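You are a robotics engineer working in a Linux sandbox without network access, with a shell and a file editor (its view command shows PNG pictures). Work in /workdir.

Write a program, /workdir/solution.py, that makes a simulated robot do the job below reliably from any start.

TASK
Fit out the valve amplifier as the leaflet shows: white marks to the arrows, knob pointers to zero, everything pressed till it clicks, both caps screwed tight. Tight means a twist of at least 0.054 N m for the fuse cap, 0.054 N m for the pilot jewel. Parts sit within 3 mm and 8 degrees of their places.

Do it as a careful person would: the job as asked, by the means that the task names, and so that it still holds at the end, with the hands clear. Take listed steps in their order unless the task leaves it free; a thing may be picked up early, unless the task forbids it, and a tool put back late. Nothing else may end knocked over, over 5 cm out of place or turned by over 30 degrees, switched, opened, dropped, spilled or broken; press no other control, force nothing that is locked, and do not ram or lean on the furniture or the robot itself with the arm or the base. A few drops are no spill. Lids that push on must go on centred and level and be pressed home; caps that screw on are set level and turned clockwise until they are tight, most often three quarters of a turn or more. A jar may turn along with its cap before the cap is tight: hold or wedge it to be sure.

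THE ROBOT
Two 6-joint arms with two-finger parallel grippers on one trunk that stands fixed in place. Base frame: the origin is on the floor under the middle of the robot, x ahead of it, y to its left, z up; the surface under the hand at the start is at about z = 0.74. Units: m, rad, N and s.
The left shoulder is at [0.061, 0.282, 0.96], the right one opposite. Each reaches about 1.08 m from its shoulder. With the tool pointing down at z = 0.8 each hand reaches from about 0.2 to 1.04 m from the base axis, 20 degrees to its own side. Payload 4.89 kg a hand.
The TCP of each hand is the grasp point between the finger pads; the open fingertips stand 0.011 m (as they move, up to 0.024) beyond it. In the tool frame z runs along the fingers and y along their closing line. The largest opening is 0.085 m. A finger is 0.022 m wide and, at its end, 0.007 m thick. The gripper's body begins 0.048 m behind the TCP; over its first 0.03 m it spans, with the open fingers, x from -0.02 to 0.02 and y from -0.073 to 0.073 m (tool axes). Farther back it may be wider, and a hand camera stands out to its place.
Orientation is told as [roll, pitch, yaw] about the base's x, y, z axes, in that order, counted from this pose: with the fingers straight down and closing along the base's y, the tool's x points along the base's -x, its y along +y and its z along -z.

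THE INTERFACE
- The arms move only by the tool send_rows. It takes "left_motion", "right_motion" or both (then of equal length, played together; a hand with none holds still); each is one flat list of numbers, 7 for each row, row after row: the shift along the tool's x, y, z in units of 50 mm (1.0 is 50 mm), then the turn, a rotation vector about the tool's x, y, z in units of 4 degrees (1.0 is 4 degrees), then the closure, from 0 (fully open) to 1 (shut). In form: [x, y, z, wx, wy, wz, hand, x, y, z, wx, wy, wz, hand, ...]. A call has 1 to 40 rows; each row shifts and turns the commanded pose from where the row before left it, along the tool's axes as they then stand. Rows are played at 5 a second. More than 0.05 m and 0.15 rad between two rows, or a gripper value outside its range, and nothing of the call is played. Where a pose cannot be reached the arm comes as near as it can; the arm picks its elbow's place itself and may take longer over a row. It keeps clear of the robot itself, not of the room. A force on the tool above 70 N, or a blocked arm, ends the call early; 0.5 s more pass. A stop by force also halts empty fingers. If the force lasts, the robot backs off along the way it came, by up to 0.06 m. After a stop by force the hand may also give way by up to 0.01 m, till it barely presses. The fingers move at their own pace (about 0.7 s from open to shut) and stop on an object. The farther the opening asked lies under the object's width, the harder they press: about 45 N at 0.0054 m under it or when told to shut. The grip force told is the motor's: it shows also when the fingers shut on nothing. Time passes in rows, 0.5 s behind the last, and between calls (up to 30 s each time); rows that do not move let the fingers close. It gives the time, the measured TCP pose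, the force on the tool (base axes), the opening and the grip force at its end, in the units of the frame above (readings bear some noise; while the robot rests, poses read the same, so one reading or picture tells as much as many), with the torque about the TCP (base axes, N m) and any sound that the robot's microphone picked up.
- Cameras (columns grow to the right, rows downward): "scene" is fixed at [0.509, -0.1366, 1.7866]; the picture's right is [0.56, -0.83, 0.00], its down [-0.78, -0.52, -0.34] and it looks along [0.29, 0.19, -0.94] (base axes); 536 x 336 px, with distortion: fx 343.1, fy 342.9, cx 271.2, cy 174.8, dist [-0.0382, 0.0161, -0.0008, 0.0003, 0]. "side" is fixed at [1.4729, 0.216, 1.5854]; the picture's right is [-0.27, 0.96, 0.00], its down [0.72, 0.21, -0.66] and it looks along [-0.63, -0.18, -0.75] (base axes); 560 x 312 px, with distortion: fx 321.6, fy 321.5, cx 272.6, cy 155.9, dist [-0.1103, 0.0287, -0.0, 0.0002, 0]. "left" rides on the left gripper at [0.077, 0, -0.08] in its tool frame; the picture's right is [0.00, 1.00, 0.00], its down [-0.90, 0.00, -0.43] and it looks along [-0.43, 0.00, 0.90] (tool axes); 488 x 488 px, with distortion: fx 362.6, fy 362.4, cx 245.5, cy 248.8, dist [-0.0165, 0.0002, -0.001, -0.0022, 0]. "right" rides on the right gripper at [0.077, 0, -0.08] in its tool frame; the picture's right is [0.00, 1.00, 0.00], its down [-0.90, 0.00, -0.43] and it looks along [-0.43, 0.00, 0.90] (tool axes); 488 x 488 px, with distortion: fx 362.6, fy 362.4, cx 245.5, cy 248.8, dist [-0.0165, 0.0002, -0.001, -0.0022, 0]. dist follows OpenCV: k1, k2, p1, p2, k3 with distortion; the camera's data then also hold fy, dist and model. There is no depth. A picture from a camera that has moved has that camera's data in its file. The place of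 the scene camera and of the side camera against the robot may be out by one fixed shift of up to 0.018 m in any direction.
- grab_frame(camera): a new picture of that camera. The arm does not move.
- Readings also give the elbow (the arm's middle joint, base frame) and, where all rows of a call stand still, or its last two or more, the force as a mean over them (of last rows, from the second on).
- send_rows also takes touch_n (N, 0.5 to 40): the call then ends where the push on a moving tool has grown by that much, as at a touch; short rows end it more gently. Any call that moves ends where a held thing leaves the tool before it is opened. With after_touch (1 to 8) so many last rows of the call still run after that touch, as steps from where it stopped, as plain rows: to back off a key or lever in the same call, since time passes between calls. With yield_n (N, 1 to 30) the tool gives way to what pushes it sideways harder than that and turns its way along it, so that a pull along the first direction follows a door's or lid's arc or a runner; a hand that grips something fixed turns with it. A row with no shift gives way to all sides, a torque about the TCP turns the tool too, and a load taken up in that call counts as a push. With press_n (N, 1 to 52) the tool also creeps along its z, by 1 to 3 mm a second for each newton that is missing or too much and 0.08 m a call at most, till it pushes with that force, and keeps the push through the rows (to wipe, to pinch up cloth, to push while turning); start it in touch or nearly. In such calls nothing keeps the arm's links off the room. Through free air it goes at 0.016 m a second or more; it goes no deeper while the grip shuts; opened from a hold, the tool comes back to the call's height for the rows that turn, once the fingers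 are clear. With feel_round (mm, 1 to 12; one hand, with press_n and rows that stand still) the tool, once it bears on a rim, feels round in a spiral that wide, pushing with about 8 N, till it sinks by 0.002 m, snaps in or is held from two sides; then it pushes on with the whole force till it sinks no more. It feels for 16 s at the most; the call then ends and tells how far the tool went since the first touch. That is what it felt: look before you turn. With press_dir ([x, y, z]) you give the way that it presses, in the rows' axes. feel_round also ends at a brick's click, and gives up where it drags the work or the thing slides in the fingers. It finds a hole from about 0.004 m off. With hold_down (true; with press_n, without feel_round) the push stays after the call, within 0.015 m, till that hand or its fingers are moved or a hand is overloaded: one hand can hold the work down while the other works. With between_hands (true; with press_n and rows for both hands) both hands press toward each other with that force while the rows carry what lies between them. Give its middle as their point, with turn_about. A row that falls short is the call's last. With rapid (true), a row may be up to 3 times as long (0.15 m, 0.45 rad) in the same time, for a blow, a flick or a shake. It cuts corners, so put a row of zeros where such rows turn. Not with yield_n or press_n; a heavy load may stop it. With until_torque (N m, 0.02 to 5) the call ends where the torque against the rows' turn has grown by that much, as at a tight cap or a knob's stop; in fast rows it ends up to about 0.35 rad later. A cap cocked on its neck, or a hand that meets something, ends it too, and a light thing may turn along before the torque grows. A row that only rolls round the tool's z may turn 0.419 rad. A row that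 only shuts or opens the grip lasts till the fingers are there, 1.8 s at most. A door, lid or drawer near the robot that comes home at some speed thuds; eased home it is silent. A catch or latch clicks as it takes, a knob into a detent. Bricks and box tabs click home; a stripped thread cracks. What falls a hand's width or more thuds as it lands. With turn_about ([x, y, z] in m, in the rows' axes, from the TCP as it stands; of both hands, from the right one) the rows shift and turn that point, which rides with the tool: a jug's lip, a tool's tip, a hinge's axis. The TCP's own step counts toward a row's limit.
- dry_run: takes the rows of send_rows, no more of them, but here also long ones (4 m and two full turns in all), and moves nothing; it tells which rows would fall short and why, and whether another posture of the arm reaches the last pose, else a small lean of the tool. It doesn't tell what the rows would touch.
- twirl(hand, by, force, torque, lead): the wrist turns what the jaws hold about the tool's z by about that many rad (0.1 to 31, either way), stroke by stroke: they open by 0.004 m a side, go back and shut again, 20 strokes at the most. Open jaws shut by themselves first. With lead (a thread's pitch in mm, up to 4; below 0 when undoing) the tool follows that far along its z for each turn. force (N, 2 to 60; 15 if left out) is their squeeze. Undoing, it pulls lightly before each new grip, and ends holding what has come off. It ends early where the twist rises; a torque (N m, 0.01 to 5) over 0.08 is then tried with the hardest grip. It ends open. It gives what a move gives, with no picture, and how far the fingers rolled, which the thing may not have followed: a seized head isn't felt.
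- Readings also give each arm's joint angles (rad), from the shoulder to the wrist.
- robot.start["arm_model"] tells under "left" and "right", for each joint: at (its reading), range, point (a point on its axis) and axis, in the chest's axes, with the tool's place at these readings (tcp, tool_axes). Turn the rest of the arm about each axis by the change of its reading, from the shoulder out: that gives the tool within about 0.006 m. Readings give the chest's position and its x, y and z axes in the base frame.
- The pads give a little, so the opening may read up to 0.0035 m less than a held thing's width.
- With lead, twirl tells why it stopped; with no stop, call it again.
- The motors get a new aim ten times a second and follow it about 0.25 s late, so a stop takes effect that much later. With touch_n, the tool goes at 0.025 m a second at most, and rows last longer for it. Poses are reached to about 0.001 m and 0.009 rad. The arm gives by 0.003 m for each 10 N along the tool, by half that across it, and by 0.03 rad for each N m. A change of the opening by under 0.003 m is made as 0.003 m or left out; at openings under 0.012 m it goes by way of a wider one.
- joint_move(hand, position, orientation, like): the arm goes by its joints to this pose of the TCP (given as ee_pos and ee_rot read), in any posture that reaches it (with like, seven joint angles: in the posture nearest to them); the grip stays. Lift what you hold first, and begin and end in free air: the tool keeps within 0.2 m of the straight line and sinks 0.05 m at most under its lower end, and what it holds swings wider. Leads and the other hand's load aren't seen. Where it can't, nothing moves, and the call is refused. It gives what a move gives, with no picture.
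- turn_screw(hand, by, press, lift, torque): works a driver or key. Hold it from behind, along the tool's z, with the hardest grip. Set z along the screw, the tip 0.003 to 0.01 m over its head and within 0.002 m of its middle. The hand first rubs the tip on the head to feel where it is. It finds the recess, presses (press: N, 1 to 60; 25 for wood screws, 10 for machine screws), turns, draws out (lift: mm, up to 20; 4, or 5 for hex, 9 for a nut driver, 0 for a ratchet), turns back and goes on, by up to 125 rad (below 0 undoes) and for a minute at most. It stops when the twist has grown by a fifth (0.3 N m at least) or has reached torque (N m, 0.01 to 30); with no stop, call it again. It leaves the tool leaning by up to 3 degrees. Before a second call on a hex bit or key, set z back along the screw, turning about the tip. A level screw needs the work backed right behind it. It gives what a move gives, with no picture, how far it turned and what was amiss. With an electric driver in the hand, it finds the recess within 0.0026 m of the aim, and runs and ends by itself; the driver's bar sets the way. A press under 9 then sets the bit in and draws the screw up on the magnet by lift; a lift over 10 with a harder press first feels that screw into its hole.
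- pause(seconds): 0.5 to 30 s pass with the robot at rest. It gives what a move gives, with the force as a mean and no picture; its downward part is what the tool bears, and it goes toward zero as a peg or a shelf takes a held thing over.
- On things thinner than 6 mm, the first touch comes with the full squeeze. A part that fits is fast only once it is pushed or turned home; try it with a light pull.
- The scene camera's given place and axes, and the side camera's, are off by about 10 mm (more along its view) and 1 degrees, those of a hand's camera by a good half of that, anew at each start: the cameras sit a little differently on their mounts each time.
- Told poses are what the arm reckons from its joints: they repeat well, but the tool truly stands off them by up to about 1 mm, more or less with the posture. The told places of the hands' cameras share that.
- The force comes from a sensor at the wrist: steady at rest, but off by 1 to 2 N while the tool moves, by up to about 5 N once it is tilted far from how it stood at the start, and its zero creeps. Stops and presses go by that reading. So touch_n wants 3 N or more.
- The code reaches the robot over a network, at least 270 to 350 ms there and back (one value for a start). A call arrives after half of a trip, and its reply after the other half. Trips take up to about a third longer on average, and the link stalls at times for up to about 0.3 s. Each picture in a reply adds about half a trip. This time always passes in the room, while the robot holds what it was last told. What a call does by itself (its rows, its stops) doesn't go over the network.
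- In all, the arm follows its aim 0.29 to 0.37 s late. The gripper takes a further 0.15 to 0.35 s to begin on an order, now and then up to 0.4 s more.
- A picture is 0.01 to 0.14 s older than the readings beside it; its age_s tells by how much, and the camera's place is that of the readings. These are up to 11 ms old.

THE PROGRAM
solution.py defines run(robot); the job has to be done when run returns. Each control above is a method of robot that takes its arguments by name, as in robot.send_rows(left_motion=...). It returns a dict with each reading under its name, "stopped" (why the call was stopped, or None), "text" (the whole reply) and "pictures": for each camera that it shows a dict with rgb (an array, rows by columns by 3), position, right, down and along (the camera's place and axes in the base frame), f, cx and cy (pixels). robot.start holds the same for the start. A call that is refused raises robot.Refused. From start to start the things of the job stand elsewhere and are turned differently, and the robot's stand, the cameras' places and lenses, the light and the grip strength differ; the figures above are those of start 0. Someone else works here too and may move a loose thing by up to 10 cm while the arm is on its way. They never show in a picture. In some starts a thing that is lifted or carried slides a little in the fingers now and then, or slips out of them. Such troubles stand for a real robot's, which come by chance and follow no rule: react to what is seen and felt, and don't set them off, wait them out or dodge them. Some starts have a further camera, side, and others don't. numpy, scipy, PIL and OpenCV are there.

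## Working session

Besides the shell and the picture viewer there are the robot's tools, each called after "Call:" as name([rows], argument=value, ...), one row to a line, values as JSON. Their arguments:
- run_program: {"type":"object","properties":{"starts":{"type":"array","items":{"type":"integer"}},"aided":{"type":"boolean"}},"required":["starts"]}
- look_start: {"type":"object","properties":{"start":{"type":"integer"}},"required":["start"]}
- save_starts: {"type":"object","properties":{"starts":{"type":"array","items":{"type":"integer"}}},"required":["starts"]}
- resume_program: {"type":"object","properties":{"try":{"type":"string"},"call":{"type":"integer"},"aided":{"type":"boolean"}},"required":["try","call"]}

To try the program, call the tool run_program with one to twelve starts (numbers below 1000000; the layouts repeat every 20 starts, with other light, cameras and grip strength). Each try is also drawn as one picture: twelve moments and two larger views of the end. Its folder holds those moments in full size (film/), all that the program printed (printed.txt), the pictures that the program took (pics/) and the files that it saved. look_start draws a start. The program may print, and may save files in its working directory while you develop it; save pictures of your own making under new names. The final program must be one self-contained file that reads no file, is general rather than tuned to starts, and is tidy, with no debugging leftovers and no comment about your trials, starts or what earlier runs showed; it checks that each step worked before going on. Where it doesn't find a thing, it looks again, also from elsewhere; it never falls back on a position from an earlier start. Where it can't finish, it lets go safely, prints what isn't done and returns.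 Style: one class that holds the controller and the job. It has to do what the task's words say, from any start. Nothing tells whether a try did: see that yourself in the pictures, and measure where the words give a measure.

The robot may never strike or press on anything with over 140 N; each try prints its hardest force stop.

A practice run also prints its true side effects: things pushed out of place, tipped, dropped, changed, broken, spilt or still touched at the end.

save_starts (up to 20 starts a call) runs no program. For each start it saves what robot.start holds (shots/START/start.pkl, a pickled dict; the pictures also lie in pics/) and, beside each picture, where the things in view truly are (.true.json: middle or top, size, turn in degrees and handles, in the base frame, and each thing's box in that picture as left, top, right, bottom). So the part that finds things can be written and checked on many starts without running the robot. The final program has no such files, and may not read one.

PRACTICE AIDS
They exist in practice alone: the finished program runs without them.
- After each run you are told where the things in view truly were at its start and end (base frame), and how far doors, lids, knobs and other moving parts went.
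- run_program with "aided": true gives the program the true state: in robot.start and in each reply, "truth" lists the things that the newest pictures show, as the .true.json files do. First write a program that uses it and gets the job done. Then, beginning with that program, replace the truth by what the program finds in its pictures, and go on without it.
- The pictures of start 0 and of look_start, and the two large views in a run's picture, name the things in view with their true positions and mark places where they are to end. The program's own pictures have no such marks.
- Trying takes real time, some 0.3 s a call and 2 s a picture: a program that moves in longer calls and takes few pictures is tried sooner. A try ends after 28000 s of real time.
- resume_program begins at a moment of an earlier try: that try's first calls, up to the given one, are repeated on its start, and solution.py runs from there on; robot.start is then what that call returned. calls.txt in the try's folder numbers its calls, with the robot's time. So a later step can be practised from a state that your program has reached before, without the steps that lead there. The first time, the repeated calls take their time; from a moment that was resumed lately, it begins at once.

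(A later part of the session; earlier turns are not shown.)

```bash
cd /workdir && ls && wc -l src/*.py && cat src/a_head.py
```

```text
ba.pkl
ba0.py
ba1.py
base.py
big.py
build.sh
cal0.py
chk.py
devtail.py
dv.py
e1.py
e2.py
ed.py
ev.sh
ex.py
fake.py
fake2.py
fall
ff.py
ft.py
geo.py
held.pkl
inhand_knob.pkl
inject.py
kin.py
lg.py
lg.sh
log.txt
mm.py
mont.py
mounts.pkl
mv.py
normal.py
o1.txt
o2.txt
pics
prof.pkl
rec.pkl
rel.py
runs
rv.py
shots
sl.sh
sol.py
solution.py
src
src_old1
start0
starts_key.py
sv.py
t0.py
t1.py
t10.py
t11.py
t12.py
t13.py
t14.py
t15.py
t16.py
t17.py
t18.py
t19.py
t2.py
t20.py
t21.py
t22.py
t23.py
t24.py
t25.py
t26.py
t27.py
t28.py
t29.py
t3.py
t30.py
t31.py
t32.py
t33.py
t34.py
t35.py
t36.py
t4.py
t5.py
t6.py
t7.py
t8.py
t9.py
tr.py
v
x1.py
x2.py
x3.py
x3_old.py
x4.py
x5.py
x6.py
x7.py
x8.py
  117 src/a_head.py
  178 src/b_geom.py
  292 src/c_parts.py
  108 src/d_arm.py
  756 src/e_main.py
 1451 total
"""Fit out the valve amplifier as its leaflet shows.

Lengths are in mm and angles in degrees; only the calls to the robot use m and rad.
"""
from collections import Counter
from itertools import product
from types import SimpleNamespace as Record

import cv2
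import numpy as np
from scipy import ndimage
from scipy.optimize import least_squares
from scipy.spatial.transform import Rotation

UP = np.array([0.0, 0.0, 1.0])
TABLE = 740.0

# The robot's hand, in its tool frame.
HANDS = {"left": 1, "right": -1}
FINGERS_DOWN = np.diag([-1.0, 1.0, -1.0])
CAMERA_AT = np.array([77.0, 0.0, -80.0])
CAMERA_LOOKS = np.array([-0.43, 0.0, 0.90])
FULL_OPENING = 85.0
FINGERTIP = 24.0
# Balls (x, y, z, radius) that fill the gripper with its camera, and a finger from the middle of its pad's end.
BODY = np.array([(0, y, -72, 20) for y in (-26, 0, 26)] + [(0, y, -73, 12) for y in (-55, 55)]
                + [(0, 0, -115, 42), (0, 0, -165, 45), (0, 0, -215, 55), (50, 0, -100, 20), (81, 0, -88, 22)])
FINGER = np.array([(0, 3.6, -3.6, 3.6), (0, 6.3, -18, 6.3), (0, 9, -31, 9), (0, 16, -50, 14), (0, 33, -68, 11)]
                  + [(side * x, y, z, radius) for side in (1, -1) for x, y, z, radius in (
                      (10, 1, -1, 1), (10, 6, -1, 1), (7.4, 3.6, -8, 3.6), (7.5, 3.5, -25, 3.5), (9, 7.5, -10, 2),
                      (9, 10.5, -20, 2.5), (10, 15, -29, 3), (10, 20.5, -38, 3), (8, 25.5, -51, 6.5), (14, 7.5, -44.5, 6))])

# The amplifier, in a frame on its panel: x to the rear, y to the left, z up.
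PANEL_HEIGHT = 49.0
SOCKET_TOP = 14.0
BOARD, BOARD_THICKNESS = (-197, 142, -430, 430), 8.5
LEAFLET = (225, 400, -265, 265)
CHASSIS = (-103, 117, -185, 185)
FRONT_STRIP = (-103, -41, -185, 185)
TRANSFORMERS = [(50, 115, 105, 180), (55, 115, -180, -115)]
TRANSFORMER_TOP = 68.0
SOCKETS = [(0, y) for y in range(150, -151, -60)] + [(80, 55), (80, -8), (80, -70)]
SHAFTS = [(-68, y) for y in range(40, -141, -60)]
FUSE_HOLDER, PILOT = (-68, 150), (-68, 100)
ARROW, ZERO = 180.0, 150.0
# The middles of the areas that are searched for parts, on the left; those on the right mirror them.
AREAS = [(-10, 100), (-20, 330)]
FURTHER_AREAS = [(-110, 130), (-110, 390), (70, 130), (70, 390), (-20, 600)]

# The leaflet's steps: the part, its place, and the height of its foot when it is home.
STEPS = [
    ("power valve", SOCKETS[8], 13.5), ("power valve", SOCKETS[7], 13.5), ("rectifier", SOCKETS[6], 13.5),
    ("input transformer", SOCKETS[5], 13.5), ("can", SOCKETS[1], 13.5), ("can", SOCKETS[0], 13.5),
    *[("preamp valve", socket, 13.5) for socket in SOCKETS[2:5]],
    *[("shield", socket, 0) for socket in SOCKETS[2:5]],
    ("bulb", PILOT, -0.5), ("fuse", FUSE_HOLDER, -0.5), ("jewel", PILOT, 4.5), ("fuse cap", FUSE_HOLDER, 10),
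    *[(f"{colour} knob", shaft, 2) for colour, shaft in zip(("red", "cream", "cream", "black"), SHAFTS)],
]

# The parts are solids of revolution. Each vertex of a profile is (height over the foot, radius,
# finish of the surface from there up to the next vertex).
SPIGOT = [(-13, 0, "black"), (-13, 3.5, "black"), (0, 3.5, "black")]
PROFILES = {
    "power valve": SPIGOT + [(0, 15, "black"), (18.5, 15, "glass"), (28, 18.4, "glass"), (74.5, 18.4, "chrome"),
                             (84.5, 15, "chrome"), (88, 7, "chrome"), (88.5, 0, None)],
    "rectifier": SPIGOT + [(0, 15.5, "red"), (18, 15.5, "glass"), (26.5, 15.8, "glass"), (48.5, 21, "glass"),
                           (61.5, 19.5, "glass"), (79.5, 15, "chrome"), (86, 11.7, "chrome"),
                           (88.5, 5, "chrome"), (88.5, 0, None)],
    "input transformer": SPIGOT + [(0, 15.3, "black"), (8, 15.3, "gold"), (8, 17, "gold"), (43.5, 17, "gold"),
                                   (45, 14, "gold"), (45, 0, None)],
    "can": SPIGOT + [(0, 15.3, "black"), (8, 15.3, "blue"), (8, 17, "blue"), (57.5, 17, "blue"),
                     (58.5, 14, "blue"), (58.5, 0, None)],
    "preamp valve": SPIGOT + [(0, 15.5, "brown"), (19, 15.5, "glass"), (19, 14.2, "glass"), (55, 14.2, "chrome"),
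                              (60.5, 13, "chrome"), (64, 8, "chrome"), (65.5, 0, None)],
    "shield": [(0, 0, "black"), (0, 17, "mirror"), (0, 18.2, "mirror"), (84, 18.2, "steel"), (86, 16.5, "steel"),
               (86.2, 9, "black"), (86.2, 0, None)],
    "bulb": [(0, 0, "gold"), (0, 4.3, "gold"), (14, 4.3, "white"), (17.5, 5.3, "white"), (25.5, 5.3, "white"),
             (30, 2.8, "white"), (30, 0, None)],
    "fuse": [(0, 0, "mirror"), (0, 3, "mirror"), (6, 3, "white"), (26.5, 3, "mirror"), (31.5, 3, "chrome"),
             (31.5, 0, None)],
    "jewel": [(0, 0, "black"), (0, 8, "mirror"), (0, 11.4, "mirror"), (12, 11.4, "orange"), (12, 10.2, "orange"),
              (23.5, 10.2, "orange"), (30, 6.1, "orange"), (30.5, 0, None)],
    "fuse cap": [(0, 0, "black"), (0, 9.3, "black"), (25, 9.3, "black"), (27, 8, "black"), (27, 0, None)],
    **{f"{colour} knob": [(0, 0, "black"), (0, 3.2, colour), (0, 13.6, colour), (3.5, 13.6, colour),
                          (5, 11.3, colour), (19, 10, colour), (21, 9, colour), (21, 0, None)]
       for colour in ("red", "cream", "black")},
}
# A finish's log brightness, red over green and green over blue; then the play in brightness and in hue.
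FINISHES = {
    "black": (4.1, 0.07, 0.10, 0.45, 0.13), "blue": (4.5, -0.32, -0.43, 0.45, 0.22),
    "brown": (4.4, 0.35, 0.37, 0.50, 0.15), "chrome": (4.6, 0.05, 0.08, 0.90, 0.15),
    "cream": (5.25, 0.05, 0.12, 0.40, 0.08), "glass": (4.6, 0.10, 0.15, 0.55, 0.18),
    "gold": (4.65, 0.23, 0.68, 0.50, 0.19), "mirror": (4.9, 0.10, 0.18, 0.80, 0.22),
    "orange": (4.75, 0.55, 0.70, 0.45, 0.22), "red": (4.35, 0.78, 0.20, 0.45, 0.24),
    "steel": (5.0, 0.03, 0.05, 0.60, 0.11), "white": (5.25, 0.03, 0.07, 0.45, 0.09),
}
# Points along a part's mark: (height, radius, half the mark's width, the surface's rise towards the top).
STRIPE = [(height, 15.3, 1.8, 0) for height in (3, 6, 9, 12, 15)]
POINTER = [(21, radius, 0.9, 90) for radius in (2, 3.4, 4.8, 6.2, 7.6, 9)]
MARKS = {
    "power valve": STRIPE, "rectifier": STRIPE, "preamp valve": STRIPE,
    "can": [(2, 15.3, 1.8, 0), (58.7, 10.3, 3, 90)], "input transformer": [(2, 15.3, 1.8, 0), (45, 10.3, 3, 90)],
    "red knob": POINTER, "cream knob": POINTER, "black knob": POINTER,
}
# How a part is taken: the TCP's height over its foot, its width there, the hand's least lean,
# the height over the board at which it waits, how deep it stands in a rack, and the push that takes it home.
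HANDLING = {kind: Record(**dict(zip(("grip", "width", "lean", "level", "sunk", "push"), row))) for kind, row in {
    "power valve": (76.5, 36.9, 28, 16, 0, 22), "rectifier": (65.5, 41.5, 28, 16, 0, 22),
    "input transformer": (43.5, 34.3, 20, 16, 0, 22), "can": (55.5, 34.3, 15, 16, 0, 22),
    "preamp valve": (59.5, 28.3, 12, 16, 0, 22), "shield": (81.5, 36.4, 15, 0, 0, 22),
    "bulb": (41.5, 10.4, 0, 0, 11, 14), "fuse": (46.5, 6.4, 0, 0, 11, 10),
    "jewel": (28.5, 21.6, 0, 0, 0, 6), "fuse cap": (31.5, 18.5, 0, 0, 0, 6),
    **{f"{colour} knob": (30.5, 21.6, 0, 0, 0, 22) for colour in ("red", "cream", "black")},
}.items()}
CAPS = ("jewel", "fuse cap")
TIGHT = 0.054
STROKE = 42.0   # caps are turned in strokes of this much to either side, which keeps the fingers off the cans
```

```bash
cd /workdir && cat src/b_geom.py
```

```text
# ---------------------------------------------------------------- geometry

def unit(vectors):
    return vectors / np.maximum(np.linalg.norm(vectors, axis=-1, keepdims=True), 1e-9)


def turn(axis, degrees):
    return Rotation.from_rotvec(np.radians(degrees) * np.asarray(axis, float)).as_matrix()


def wrap(degrees):
    return (degrees + 180) % 360 - 180


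def heading(degrees):
    angle = np.radians(degrees)
    return np.stack([np.cos(angle), np.sin(angle), 0 * angle], -1)


def bearing(vector):
    return np.degrees(np.arctan2(vector[1], vector[0]))


def crosswise(axis):
    """Two unit vectors at right angles to the axis and to each other."""
    return np.linalg.svd(axis[None])[2][1:]


def swing(start, goal):
    """The least rotation, as a vector in degrees, that takes one direction to another."""
    normal = np.cross(start, goal)
    return unit(normal) * np.degrees(np.arctan2(np.linalg.norm(normal), start @ goal))


def tool_axes(yaw=0.0, lean=0.0):
    """Fingers pointing down, leant forward by `lean`, then turned about the vertical by `yaw`."""
    return Rotation.from_euler("ZY", np.transpose([yaw, -lean]), degrees=True).as_matrix() @ FINGERS_DOWN


def attitude(axes):
    """The tool's axes as a swing away from the vertical (x, y) that follows a yaw."""
    lean = swing(-UP, axes[:, 2])
    return np.r_[lean[:2], bearing(-turn(lean, -1) @ axes[:, 0])]


def turning(start, goal, shares):
    """The tool's axes on the way between two attitudes; the wrist never winds through the back."""
    return [turn((x, y, 0), 1) @ tool_axes(yaw) for x, y, yaw in start + np.outer(shares, goal - start)]


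def on_panel(chassis, points):
    """Points of the amplifier's frame in the base frame; `chassis` is (x, y, z, yaw)."""
    return np.asarray(points, float) @ turn(UP, chassis[3]).T + chassis[:3]


# ---------------------------------------------------------------- pictures

def make_view(picture, gain=1.0):
    """A picture as a pinhole camera would show it, in log colour, with its camera."""
    lens = np.array([[picture["f"], 0, picture["cx"]],
                     [0, picture.get("fy", picture["f"]), picture["cy"]], [0, 0, 1]])
    distortion = np.asarray(picture.get("dist", np.zeros(5)), float)
    rgb = np.float32(picture["rgb"] * gain)
    maps = cv2.initUndistortRectifyMap(lens, distortion, None, lens, rgb.shape[1::-1], cv2.CV_32FC1)
    image = np.log(cv2.remap(rgb, *maps, cv2.INTER_CUBIC, borderMode=cv2.BORDER_REPLICATE).clip(0) + 20)
    free = cv2.remap(np.ones(rgb.shape[:2], np.float32), *maps, cv2.INTER_LINEAR)
    free = cv2.erode(np.floor(free + 0.01), None, iterations=2, borderValue=0)
    axes = Rotation.from_matrix(np.column_stack([picture[k] for k in ("right", "down", "along")]))
    return Record(origin=1000 * np.asarray(picture["position"], float), axes=axes.as_matrix(),
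                  focal=np.diag(lens)[:2], centre=lens[:2, 2], image=image, free=free, stale=None, maps={})


def remounted(view, mount):
    """The view with its camera shifted and turned by `mount`, along its own axes."""
    return Record(**{**vars(view), "origin": view.origin + view.axes @ mount[:3],
                     "axes": view.axes @ turn(mount[3:], 1)})


def project(view, points):
    local = (points - view.origin) @ view.axes
    return local[..., :2] / np.maximum(local[..., 2:], 1.0) * view.focal + view.centre


def sample(image, pixels):
    """The image's values at any array of (column, row) places; zero outside it."""
    flat = np.float32(pixels).reshape(-1, 2)
    padded = np.resize(flat, (len(flat) // 512 + 1, 512, 2))
    values = cv2.remap(image, padded, None, cv2.INTER_LINEAR)
    return values.reshape(-1, *image.shape[2:])[:len(flat)].reshape(*pixels.shape[:-1], *image.shape[2:])


def peak(scores):
    """The index of a map's highest value, to a fraction of a step."""
    best = np.array(np.unravel_index(scores.argmax(), scores.shape))
    place = best.astype(float)
    for axis, step in enumerate(np.eye(scores.ndim, dtype=int)):
        if 0 < best[axis] < scores.shape[axis] - 1:
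            before, here, after = (scores[tuple(best + k * step)] for k in (-1, 0, 1))
            place[axis] += (before - after) / (2 * (before - 2 * here + after) - 1e-9)
    return place


# ---------------------------------------------------------------- the amplifier in pictures

def match_chassis(view, centre, reach, yaws):
    """Match a drawing of the amplifier to the view: its score and its rough (x, y, z, yaw)."""
    cell = 4.0
    x, y = np.meshgrid(np.arange(-124, 140, cell), np.arange(-204, 208, cell), indexing="ij")
    drawing = np.full((*x.shape, 3), (170, 150, 110), np.float32)
    boxes = [(CHASSIS, (45, 80, 70)), (FRONT_STRIP, (215, 205, 175))]
    for (x0, x1, y0, y1), colour in boxes + [(box, (45, 45, 45)) for box in TRANSFORMERS]:
        drawing[(x > x0) & (x < x1) & (y > y0) & (y < y1)] = colour
    for socket_x, socket_y in SOCKETS:
        drawing[np.hypot(x - socket_x, y - socket_y) < 16] = 220
    drawing = cv2.GaussianBlur(np.log(drawing + 20), None, 1)
    steps = np.arange(-reach - 208, reach + 208, cell)
    grid = np.stack(np.broadcast_arrays(steps[:, None], steps, 0.0), -1)
    matches = []
    for yaw in yaws:
        frame = np.r_[centre, yaw]
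        pixels = project(view, on_panel(frame, grid))
        plan = np.where(sample(view.free, pixels)[..., None] > 0.5,
                        sample(view.image, pixels), drawing.mean((0, 1)))
        scores = cv2.matchTemplate(plan, drawing, cv2.TM_CCOEFF_NORMED)
        offset = steps[0] + cell * peak(scores) - (x.min(), y.min())
        matches.append((scores.max(), np.r_[on_panel(frame, [*offset, 0]), yaw]))
    return max(matches, key=lambda match: match[0])


def find_dot_rings(view, chassis, reach):
    """Where the sockets' pin holes and the dials' dots show: (ring middles on the panel, pixels)."""
    grey = view.image.mean(2)
    rr, cc, rc = (ndimage.gaussian_filter(grey, 1.2, order=o) for o in ((2, 0), (0, 2), (1, 1)))
    dots = np.sqrt(((rr + cc) / 2 - np.hypot((rr - cc) / 2, rc)).clip(0)) * view.free
    holes, dial = 8.76 * heading(22.5 + 45 * np.arange(8)), 16.77 * heading(150.0 - 30 * np.arange(11))
    rings = [((*at, SOCKET_TOP), holes) for at in SOCKETS] + [((*at, 0), dial) for at in SHAFTS]
    steps = np.arange(-reach, reach + 0.1, 0.5)
    shifts = np.stack(np.meshgrid(steps, steps, indexing="ij"), -1)
    middles, found = [], []
    for middle, ring in rings:
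        pixels = project(view, on_panel(chassis, middle + ring))
        scores = sample(dots, shifts[:, :, None] + pixels).mean(-1)
        shift = 0.5 * peak(scores) - reach
        if abs(shift).max() < reach and np.sort(sample(dots, pixels + shift))[1] > 0.04 \
                and sample(view.free, pixels + shift).min() > 0.9:
            middles.append(middle)
            found.append(project(view, on_panel(chassis, middle)) + shift)
    return np.reshape(middles, (-1, 3)), np.reshape(found, (-1, 2))


def calibrate(views, chassis):
    """The amplifier's pose and the camera's true seat on the hand, and how many rings agree."""
    guess = np.r_[chassis, np.zeros(6)]
    doubt = np.array([20, 20, 10, 5, 8, 8, 8, 1, 1, 1])
    fit = guess
    for reach in (26, 10, 3):
        seen = [find_dot_rings(remounted(view, fit[4:]), fit[:4], reach) for view in views]

        def misses(values):
            errors = [project(remounted(view, values[4:]), on_panel(values[:4], middles)) - pixels
                      for view, (middles, pixels) in zip(views, seen)]
            return np.r_[np.concatenate(errors).ravel(), 0.1 * (values - guess) / doubt]

        for loss, scale in (("soft_l1", 1.0), ("cauchy", 0.6)):
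            fit = least_squares(misses, fit, loss=loss, f_scale=scale, x_scale=doubt).x
    agreeing = np.linalg.norm(misses(fit)[:-len(fit)].reshape(-1, 2), axis=1) < 1.5
    return fit[:4], fit[4:], agreeing.sum()


def white_balance(views, chassis):
    """The gains that give the amplifier's front strip its own colour."""
    x0, x1, y0, y1 = FRONT_STRIP
    strip = on_panel(chassis, [(x, y, 0) for x in range(x0 + 5, x1, 8) for y in range(y0 + 5, y1, 8)])
    colours = [sample(view.image, pixels)[sample(view.free, pixels) > 0.9]
               for view in views for pixels in [project(view, strip)]]
    return (200, 190, 165) / (np.exp(np.median(np.concatenate(colours), 0)) - 20)
```

```bash
cd /workdir && cat src/c_parts.py
```

```text
# ---------------------------------------------------------------- parts in pictures

def fingertip(width):
    """How far the fingertips stand beyond the TCP at this opening."""
    return FINGERTIP - 57 + np.sqrt(57 ** 2 - (width / 2 - 5) ** 2)


def hide(view, points):
    """Strike the solid that these points span out of the view."""
    hull = cv2.convexHull(np.int32(project(view, points).clip(-999, 1999)))
    cv2.fillConvexPoly(view.free, hull, 0)
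    cv2.polylines(view.free, [hull], True, 0, 3)
    view.maps = {}


def hide_fingers(view, tcp, tool, width):
    tip = fingertip(width)
    for side in (1, -1):
        corners = [(x, side * (width / 2 + y), z) for x in (-11.5, 11.5)
                   for y, z in ((-0.5, tip + 1), (8.5, tip + 1), (-0.5, -48), (45, -48))]
        hide(view, tcp + np.array(corners) @ tool.T)


def hide_part(view, part):
    ring = heading(np.arange(0, 360, 30))[:, :2] @ crosswise(part.axis)
    hide(view, np.vstack([part.foot + max(height, part.sunk) * part.axis + radius * ring
                          for height, radius, _ in PROFILES[part.kind]]))


def edge_field(view, blur):
    """The direction of the edge at each pixel, as a doubled angle; its length nears 1 with the contrast."""
    if blur not in view.maps:
        smooth = cv2.GaussianBlur(view.image, None, 0.8)
        du, dv = cv2.Sobel(smooth, -1, 1, 0, scale=1 / 8), cv2.Sobel(smooth, -1, 0, 1, scale=1 / 8)
        contrast = np.sqrt((du * du + dv * dv).mean(2)) + 1e-4
        field = np.dstack([(dv * dv - du * du).mean(2), -2 * (du * dv).mean(2)])
        field = field / (contrast * (contrast + 0.04))[..., None] - (0 if view.stale is None else view.stale)
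        field *= view.free[..., None]
        view.maps[blur] = cv2.GaussianBlur(field, None, blur) if blur else field
    return view.maps[blur]


def discount(view, earlier):
    """If one of the earlier views was taken from the same place, let only the edges count that it didn't show."""
    for old in earlier:
        if np.linalg.norm(old.origin - view.origin) < 5 and np.allclose(old.axes, view.axes, atol=0.03):
            rows, columns = np.indices(view.free.shape)
            rays = np.dstack([(np.dstack([columns, rows]) - view.centre) / view.focal, np.ones_like(rows)])
            view.stale, view.maps = sample(edge_field(old, 0), project(old, view.origin + 300 * rays @ view.axes.T)), {}
    return view.stale is not None


def line_field(view, spread):
    """The strongest short line within `spread` pixels: a picture for each of 12 directions, one under another."""
    if ("lines", spread) not in view.maps:
        pages, disc = [], cv2.getStructuringElement(cv2.MORPH_ELLIPSE, (2 * spread + 1,) * 2)
        for angle in np.arange(0, 180, 15):
            stroke = np.zeros((9, 9), np.float32)
            columns, rows, _ = np.int32(np.round(4 + np.outer(heading(angle), np.linspace(-4, 4, 17))))
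            np.add.at(stroke, (rows, columns), 1 / 17)
            along = edge_field(view, 0) @ np.float32(heading(2 * angle)[:2])
            pages.append(cv2.dilate(cv2.filter2D(along, -1, stroke), disc))
        view.maps["lines", spread] = np.uint8(255 * np.vstack(pages).clip(0, 1))
    return view.maps["lines", spread]


def finish_field(view, finish):
    """How much each pixel looks like this finish, from 0 to 1."""
    if finish not in view.maps:
        red, green, blue = cv2.split(cv2.GaussianBlur(view.image, None, 0.8))
        bright, warm, yellow, bright_play, hue_play = FINISHES[finish]
        misfit = (((red + green + blue) / 3 - bright) / bright_play) ** 2 \
            + ((red - green - warm) ** 2 + (green - blue - yellow) ** 2) / hue_play ** 2
        view.maps[finish] = np.exp(-misfit / 2) * view.free
    return view.maps[finish]


def appearance(part, view, density):
    """What shows of a part from this view: points of its outline and points on its surface.

    The points are offsets from its foot; `density` of them go round it.
    """
    profile, foot, axis = PROFILES[part.kind], part.foot, part.axis
    heights, radii = np.array([vertex[:2] for vertex in profile], float).T
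    finishes = [vertex[2] for vertex in profile]
    spacing = (heights.max() + 2 * radii.max()) * 2 / density
    eye = view.origin - foot
    near = unit(eye - (eye @ axis) * axis)
    frame = np.array([near, np.cross(axis, near), axis])
    eye = frame @ eye
    normals = unit(np.column_stack([np.diff(heights), -np.diff(radii)]))

    def facing(face, points):
        outward = unit(points * [1, 1, 0]) * normals[face, 0] + UP * normals[face, 1]
        return (outward * unit(eye - points)).sum(-1)

    def ring(height, radius, step):
        angles = np.linspace(-180, 180, 2 * int(np.pi * radius / step) + 4, endpoint=False)
        return radius * heading(angles) + height * UP, heading(angles + 90)

    def shows(points):
        rays = points[:, None] + unit(eye - points)[:, None] * np.geomspace(1, 90, 14)[:, None]
        inside = np.hypot(rays[..., 0], rays[..., 1]) < np.interp(rays[..., 2], heights, radii, 0, 0) - 0.4
        return ~inside.any(1) & (points[:, 2] >= part.sunk)

    edges, tangents, skin, skin_finish = [], [], [], []
    if part.sunk > 0:
        hole, along = ring(part.sunk, np.interp(part.sunk, heights, radii) + 0.5, spacing)
        edges, tangents = [hole], [along]
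    for face in range(len(normals)):
        if face:
            points, along = ring(heights[face], radii[face], spacing)
            below, above = facing(face - 1, points) > 0, facing(face, points) > 0
            seen = (below | above) if finishes[face] != finishes[face - 1] else (below != above)
            edges.append(points[seen])
            tangents.append(along[seen])
        rise, flare = heights[face + 1] - heights[face], radii[face + 1] - radii[face]
        count = int(np.hypot(rise, flare) / spacing + 0.5)
        for k, share in enumerate((np.arange(count) + 0.5) / max(count, 1)):
            height, radius = heights[face] + share * rise, radii[face] + share * flare
            limb = (radius + flare * (eye[2] - height) / rise) / eye[0] if rise > 0 else 9
            if abs(limb) < 1:
                out = heading(np.degrees(np.arccos(limb)) * np.array([1, -1]))
                edges.append(radius * out + height * UP)
                tangents.append(flare * out + rise * UP)
            if k % 2 == count // 2 % 2:
                points = ring(height, radius, 2 * spacing)[0]
                skin.append(points[facing(face, points) > 0.35])
                skin_finish += [finishes[face]] * len(skin[-1])
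    edges, tangents, skin = (np.concatenate(v) for v in (edges, tangents, skin))
    edges, tangents = edges[shows(edges)], tangents[shows(edges)]
    flank = np.sign(edges[:, 1]) * (abs(edges[:, 1]) > abs(edges[:, 0]))
    edges, tangents = edges @ frame, tangents @ frame
    du, dv = unit(project(view, foot + edges + 0.1 * unit(tangents)) - project(view, foot + edges)).T
    return Record(edges=edges, directions=np.column_stack([du * du - dv * dv, 2 * du * dv]),
                  flanks=np.float32(flank[:, None] == (-1, 0, 1)),
                  skin=skin[shows(skin)] @ frame, finishes=np.array(skin_finish)[shows(skin)])


def blend(values, counts):
    """The geometric mean of each row, in which values that rest on few points count less."""
    weights = np.sqrt(counts) + 1e-3
    return np.exp((np.log(values) * weights).sum(1) / weights.sum(1))


def likeness(part, shifts, views, blur=0, density=60):
    """How well the views show this part at each of these shifts: by outline and colour, 0 to 1."""
    edge, edge_weight, colour = 0, 0, {}
    for view in views:
        look = appearance(part, view, density)
        feet = part.foot + shifts[:, None]
        pixels = project(view, feet + look.edges)
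        edge = edge + (sample(edge_field(view, blur), pixels) * look.directions).sum(2) @ look.flanks
        edge_weight = edge_weight + sample(view.free, pixels) @ look.flanks
        for finish in set(look.finishes):
            pixels = project(view, feet + look.skin[look.finishes == finish])
            colour[finish] = colour.get(finish, 0) + np.array(
                [sample(finish_field(view, finish), pixels).sum(1), sample(view.free, pixels).sum(1)])
    alike, seen = np.array(list(colour.values())).transpose(1, 2, 0)
    return blend((edge / (edge_weight + 0.03 * density)).clip(0.02), edge_weight) \
        * blend(alike / (seen + 1e-3) + 0.08, seen)


def moved(part, **changes):
    return Record(**{**vars(part), **changes})


def fit_part(part, views, shifts, tilts=np.zeros((0, 3))):
    """Draw the part onto its edges in the views; the vectors `shifts` and `tilts` tell how far it may be off."""
    freedom = np.vstack([np.pad(shifts, ((0, 0), (0, 3))), np.pad(np.radians(tilts), ((0, 0), (3, 0)))])
    half = PROFILES[part.kind][-1][0] / 2
    random = np.random.default_rng(0)
    best, fit = np.zeros(len(freedom)), moved(part)
    for blur, size in ((1.5, 0.8), (1.5, 0.4), (0, 0.25), (0, 0.12), (0, 0.06), (0, 0.03)):
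        steps = size * random.normal(size=(250, len(freedom)))
        steps[0] = 0
        shift, spin = np.hsplit(steps @ freedom, 2)
        scores = -0.004 * ((best + steps) ** 2).sum(1)
        for view in views:
            look = appearance(fit, view, 90)
            points = fit.foot + look.edges + shift[:, None] + np.cross(spin[:, None], look.edges - half * fit.axis)
            edges = sample(edge_field(view, blur), project(view, points)) * look.directions
            scores += edges.sum((1, 2)) / max(len(look.edges), 1) / len(views)
        best = best + steps[scores.argmax()]
        shift, spin = np.split(best @ freedom, 2)
        fit.axis = unit(part.axis + np.cross(spin, part.axis))
        fit.foot = part.foot + shift + half * (part.axis - fit.axis)
    fit.score = likeness(fit, np.zeros((1, 3)), views)[0]
    return fit


def fit_freely(part, views, slack=1.5):
    sides = crosswise(part.axis)
    return fit_part(part, views, slack * np.vstack([sides, 2 * part.axis]), 100 * slack / extent(part.kind)[1] * sides)


def search_part(guesses, views, reach, count):
    """The `count` likeliest poses within `reach` (x, y) of any of the guesses, the best first."""
    cell, cells = 2.5, 28
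    steps = cell * (np.arange(cells) - (cells - 1) / 2)
    shifts = np.stack(np.broadcast_arrays(steps[:, None], steps, 0.0), -1).reshape(-1, 3)
    tiles = [cell * cells * (np.arange(n) - (n - 1) / 2) for n in np.ceil(2 * np.array(reach) / cell / cells)]
    hits = []
    for guess in guesses:
        for tile in (moved(guess, foot=guess.foot + (x, y, 0)) for x in tiles[0] for y in tiles[1]):
            scores = likeness(tile, shifts, views, 1.5, 30)
            for _ in range(2):
                best = scores.argmax()
                hits.append(moved(tile, foot=tile.foot + shifts[best], score=scores[best]))
                scores[np.linalg.norm(shifts - shifts[best], axis=1) < 15] = -1
    chosen = []
    for hit in sorted(hits, key=lambda hit: -hit.score):
        if len(chosen) < count and all(np.linalg.norm(hit.foot - other.foot) > 12 for other in chosen):
            chosen.append(hit)
    return sorted((fit_part(hit, views, np.diag([2.5, 2.5, 1.5])) for hit in chosen), key=lambda fit: -fit.score)


def rough_likeness(kind, poses, views, spread):
    """A quick log score of many poses (middle and axis, a row each), by the part's flanks, ends and colours."""
    levels, widths, finishes = zip(*PROFILES[kind])
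    heights = levels[-1] * (np.arange(5) + 0.5) / 5
    radii = np.interp(heights, levels, widths)
    finishes = [finishes[k - 1] for k in np.searchsorted(levels, heights)]
    middle, axis = np.hsplit(poses, 2)
    edge, colour, seen = 0, 0, 0.7
    for view in views:
        sight, centre, page = unit(middle - view.origin), project(view, middle), len(view.free)
        along = project(view, middle + axis) - centre
        across = project(view, middle + unit(np.cross(axis, sight))) - centre
        slant = (axis * sight).sum(1, keepdims=True)
        bulge = unit(along) * np.linalg.norm(across, axis=1, keepdims=True) * slant
        spine, flanks = centre + np.multiply.outer(heights - levels[-1] / 2, along), np.multiply.outer(radii, across)
        foot, top = (along * levels[-1] / 2 + bulge * np.sign(slant) * r for r in (radii[0], 0.8 * radii[-1]))
        direction, shown = np.round(bearing(across.T) / 15), sample(view.free, spine).mean(0)
        lines = [(spine + flanks, 6), (spine - flanks, 6), ((centre - foot)[None], 0), ((centre + top)[None], 0)]
        edge = edge + shown * np.array([
            sample(line_field(view, spread), pixels.clip(0, page - 1) + np.outer((direction + k) % 12, (0, page))).mean(0)
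            for pixels, k in lines])
        colour = colour + np.array([sample(finish_field(view, finish), pixels + radius * bulge)
                                    for finish, pixels, radius in zip(finishes, spine, radii)])
        seen = seen + shown
    return (0.35, 0.35, 0.15, 0.15) @ np.log(edge / seen / 255 + 0.05) + 0.6 * np.log(colour / seen + 0.08).mean(0)


def search_fallen(kind, poses, views, possible):
    """Sift and refine these guesses at a part that may lie any way; gives the likeliest poses, the best first."""
    random = np.random.default_rng(0)
    high = extent(kind)[1]
    scores = np.concatenate([rough_likeness(kind, batch, views, 3) for batch in np.array_split(poses, 40)])
    poses = poses[np.argsort(-scores)[:len(poses) // 50]]
    poses = poses[possible(poses)][:len(poses) // 6]
    for spread, size in ((3, 4), (3, 3), (1, 2), (1, 1.5), (1, 1), (1, 0.6)):
        tries = poses + size * random.normal(size=(30, *poses.shape)) * np.repeat((1, 2 / high), 3)
        tries[0], tries[1:, :, 3:] = poses, unit(tries[1:, :, 3:])
        scores = rough_likeness(kind, tries.reshape(-1, 6), views, spread).reshape(30, -1)
        poses = tries[scores.argmax(0), np.arange(len(poses))][np.argsort(-scores.max(0))]
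        poses = poses[possible(poses)]
    fits = []
    while len(poses) and len(fits) < 20:
        middle, axis = np.split(poses[0], 2)
        poses = poses[(np.linalg.norm(poses[:, :3] - middle, axis=1) > 10) | (abs(poses[:, 3:] @ axis) < 0.9)]
        fits += [fit_freely(Record(kind=kind, foot=middle - high / 2 * way, axis=way, sunk=0, mark=None), views)
                 for way in (axis, -axis)]
    return sorted(fits, key=lambda fit: -fit.score)


def read_mark(part, views):
    """The way that the part's mark points, or None if it doesn't show.

    A pointer is read by the run of its line, which may lie a little to either side.
    """
    height, radius, half, rise = np.array(MARKS[part.kind], float).T[..., None]
    angles, plane = np.arange(0.0, 360.0), crosswise(part.axis)
    out = (heading(angles)[:, :2] @ plane)[:, None]
    beside = np.cross(part.axis, out)
    play = np.linspace(-1.8, 1.8, 13) if MARKS[part.kind] is POINTER else [0]
    points = part.foot + height * part.axis + radius * out + np.multiply.outer(play, beside)
    normals = np.cos(np.radians(rise)) * out + np.sin(np.radians(rise)) * part.axis
    total, weight = 0, 0.5
    for view in views:
        light = view.image.min(2) * (-1 if part.kind == "cream knob" else 1)
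        pixels = project(view, points + np.multiply.outer((-2.2, -1.4, -0.6, 0, 0.6, 1.4, 2.2), half * beside[None]))
        across = sample(light, pixels)
        contrast = across[2:5].mean(0) - np.maximum(across[:2].mean(0), across[5:].mean(0))
        seen = ((normals * unit(view.origin - points)).sum(-1) > 0.2) * sample(view.free, pixels).min(0)
        total, weight = total + (contrast.clip(0) * seen).sum(2).max(0), weight + seen.sum(2).max(0)
    strength = total / weight
    near = wrap(angles - strength.argmax())
    crest = (strength - 0.6 * strength.max()).clip(0) * (abs(near) < 25)
    return heading(strength.argmax() + crest @ near / crest.sum())[:2] @ plane if strength.max() > 0.2 else None
```

```bash
cd /workdir && cat src/d_arm.py
```

```text
# ---------------------------------------------------------------- the arm and its room

def wrist_places(arm, position, axes):
    """Where the wrist's joints are with the tool at this pose (in the chest's frame); None if it is out of reach."""
    angles, limits = np.array(arm["at"]), np.array(arm["range"]).T
    angles[6] += np.radians(attitude(axes)[2]) * arm["axis"][6][2]
    for _ in range(25):
        rotation, shift, joints = np.eye(3), np.zeros(3), []
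        for axis, point, change in zip(np.array(arm["axis"]), 1000 * np.array(arm["point"]), angles - arm["at"]):
            joints.append((rotation @ axis, rotation @ point + shift))
            step = cv2.Rodrigues(axis * change)[0]
            rotation, shift = rotation @ step, shift + rotation @ (point - step @ point)
        tcp = rotation @ (1000 * np.array(arm["tcp"])) + shift
        twist = Rotation.from_matrix(axes @ arm["tool_axes"] @ rotation.T).as_rotvec()
        miss = np.r_[position - tcp, 300 * twist]
        spins, points = np.array(joints).transpose(1, 0, 2)
        if np.linalg.norm(miss) < 1:
            return points[4:6] if angles[3] > 0.3 and np.cos(angles[5]) ** 2 < 0.85 else None
        step = np.linalg.lstsq(np.hstack([np.cross(spins, tcp - points), 300 * spins]).T, miss, rcond=1e-3)[0]
        angles = np.clip(angles + step / max(1, abs(step).max() / 0.5), limits[0] * 0.97, limits[1] * 0.97)
    return None


def hand_balls(width):
    """Balls in the tool frame that fill the hand, at one opening or at many."""
    finger = FINGER + np.stack(np.broadcast_arrays(0, width / 2, fingertip(width), 0), -1)[..., None, :]
    return np.concatenate([np.broadcast_to(BODY, np.shape(width) + BODY.shape), finger, finger * (1, -1, 1, 1)], -2)


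def extent(kind):
    """The lowest and highest point of a part, from its foot, and its greatest radius."""
    heights, radii, _ = zip(*PROFILES[kind])
    return heights[0], heights[-1], max(radii)


def part_balls(part):
    """Balls (x, y, z, radius) that fill a part."""
    low, high, radius = extent(part.kind)
    heights = np.linspace(radius / 2, high - radius / 2, int(high / radius) + 1)
    return np.array([(*(part.foot + height * part.axis), radius) for height in heights]
                    + [(*(part.foot + (low + 3) * part.axis), 3)])


def outside(first, second):
    """The signed distance to a solid, from the signed distances to it in two directions at right angles."""
    return np.hypot(first.clip(0), second.clip(0)) + np.maximum(first, second).clip(None, 0)


def carried(part, rotation, shift):
    """The part after a rigid move."""
    return moved(part, foot=rotation @ part.foot + shift, axis=rotation @ part.axis,
                 mark=None if part.mark is None else rotation @ part.mark)


def middle_of(part):
    return part.foot + extent(part.kind)[1] / 2 * part.axis


def random_grips(part, count, random):
    """Ways to close the fingers across a part, however it lies, each with a cost for how poorly it holds."""
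    levels, widths, _ = zip(*PROFILES[part.kind])
    heights = np.arange(levels[0] + 0.5, levels[-1])
    radii = np.interp(heights, levels, widths)
    lean = random.uniform(0, 62, (count, 1))
    z = np.sin(np.radians(lean)) * heading(random.uniform(0, 360, count)) - np.cos(np.radians(lean)) * UP
    y = unit(np.cross(part.axis, z)) * random.choice((1, -1), (count, 1))
    x = np.cross(y, z)
    low, high = (levels[0], -10, 0.5, 4), (levels[-1], 10, 14, 12)
    height, aside, depth, slack = random.uniform(low, high, (count, 4)).T[..., None]
    beside = abs(aside + (heights - height) * (x @ part.axis)[:, None])
    within = depth - (heights - height) * (z @ part.axis)[:, None]
    between = (beside < 11) & (within > 0)
    radius = (radii * between).max(1)
    touching = between & (radii > radius[:, None] - 0.6)
    hold = (within * touching).max(1)
    cost = lean[:, 0] ** 2 / 80 - 2 * touching.sum(1).clip(0, 15) - 3 * hold.clip(0, 6) - 20 * hold.clip(0, 2.5) \
        - 3 * slack[:, 0].clip(0, 9) + 90 * (radius < 0.7 * radii.max()) + 0.1 * abs(bearing(-x.T))
    positions = part.foot + height * part.axis - aside * x - (fingertip(2 * radius)[:, None] - depth) * z
    grips = Record(position=positions, axes=np.stack([x, y, z], -1), width=2 * radius, opening=2 * radius + slack[:, 0], cost=cost)
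    return pick(grips, (touching.sum(1) >= 3) & (abs(bearing(-x.T)) < 155))


def way_out(axes):
    """The steepest way that runs along the faces of the fingers."""
    return unit(UP - axes[2, 1] * axes[:, 1])


def pick(grips, which):
    return Record(**{name: values[which] for name, values in vars(grips).items()})


def placed(balls, positions, axes):
    """Balls of the tool frame at one pose or at many."""
    middles = np.asarray(positions)[..., None, :] + balls[..., :3] @ np.swapaxes(axes, -1, -2)
    return np.concatenate([middles, np.broadcast_to(balls[..., 3:], (*middles.shape[:-1], 1))], -1)


def distance_to(part, points):
    """The signed distance from a part, taken as its spigot and a cylinder with a rounded top."""
    low, high, radius = extent(part.kind)
    dome = radius - max(r for height, r, _ in PROFILES[part.kind] if height >= high - 1)
    along = (points - part.foot) @ part.axis
    across = np.sqrt(abs(((points - part.foot) ** 2).sum(-1) - along ** 2))
    body = outside(across - radius + dome, along - high + dome) - dome
    body = np.where(along < 0, outside(across - radius, -along), body)
    return np.minimum(body, outside(across - 3.5, np.maximum(low - along, along)))
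```

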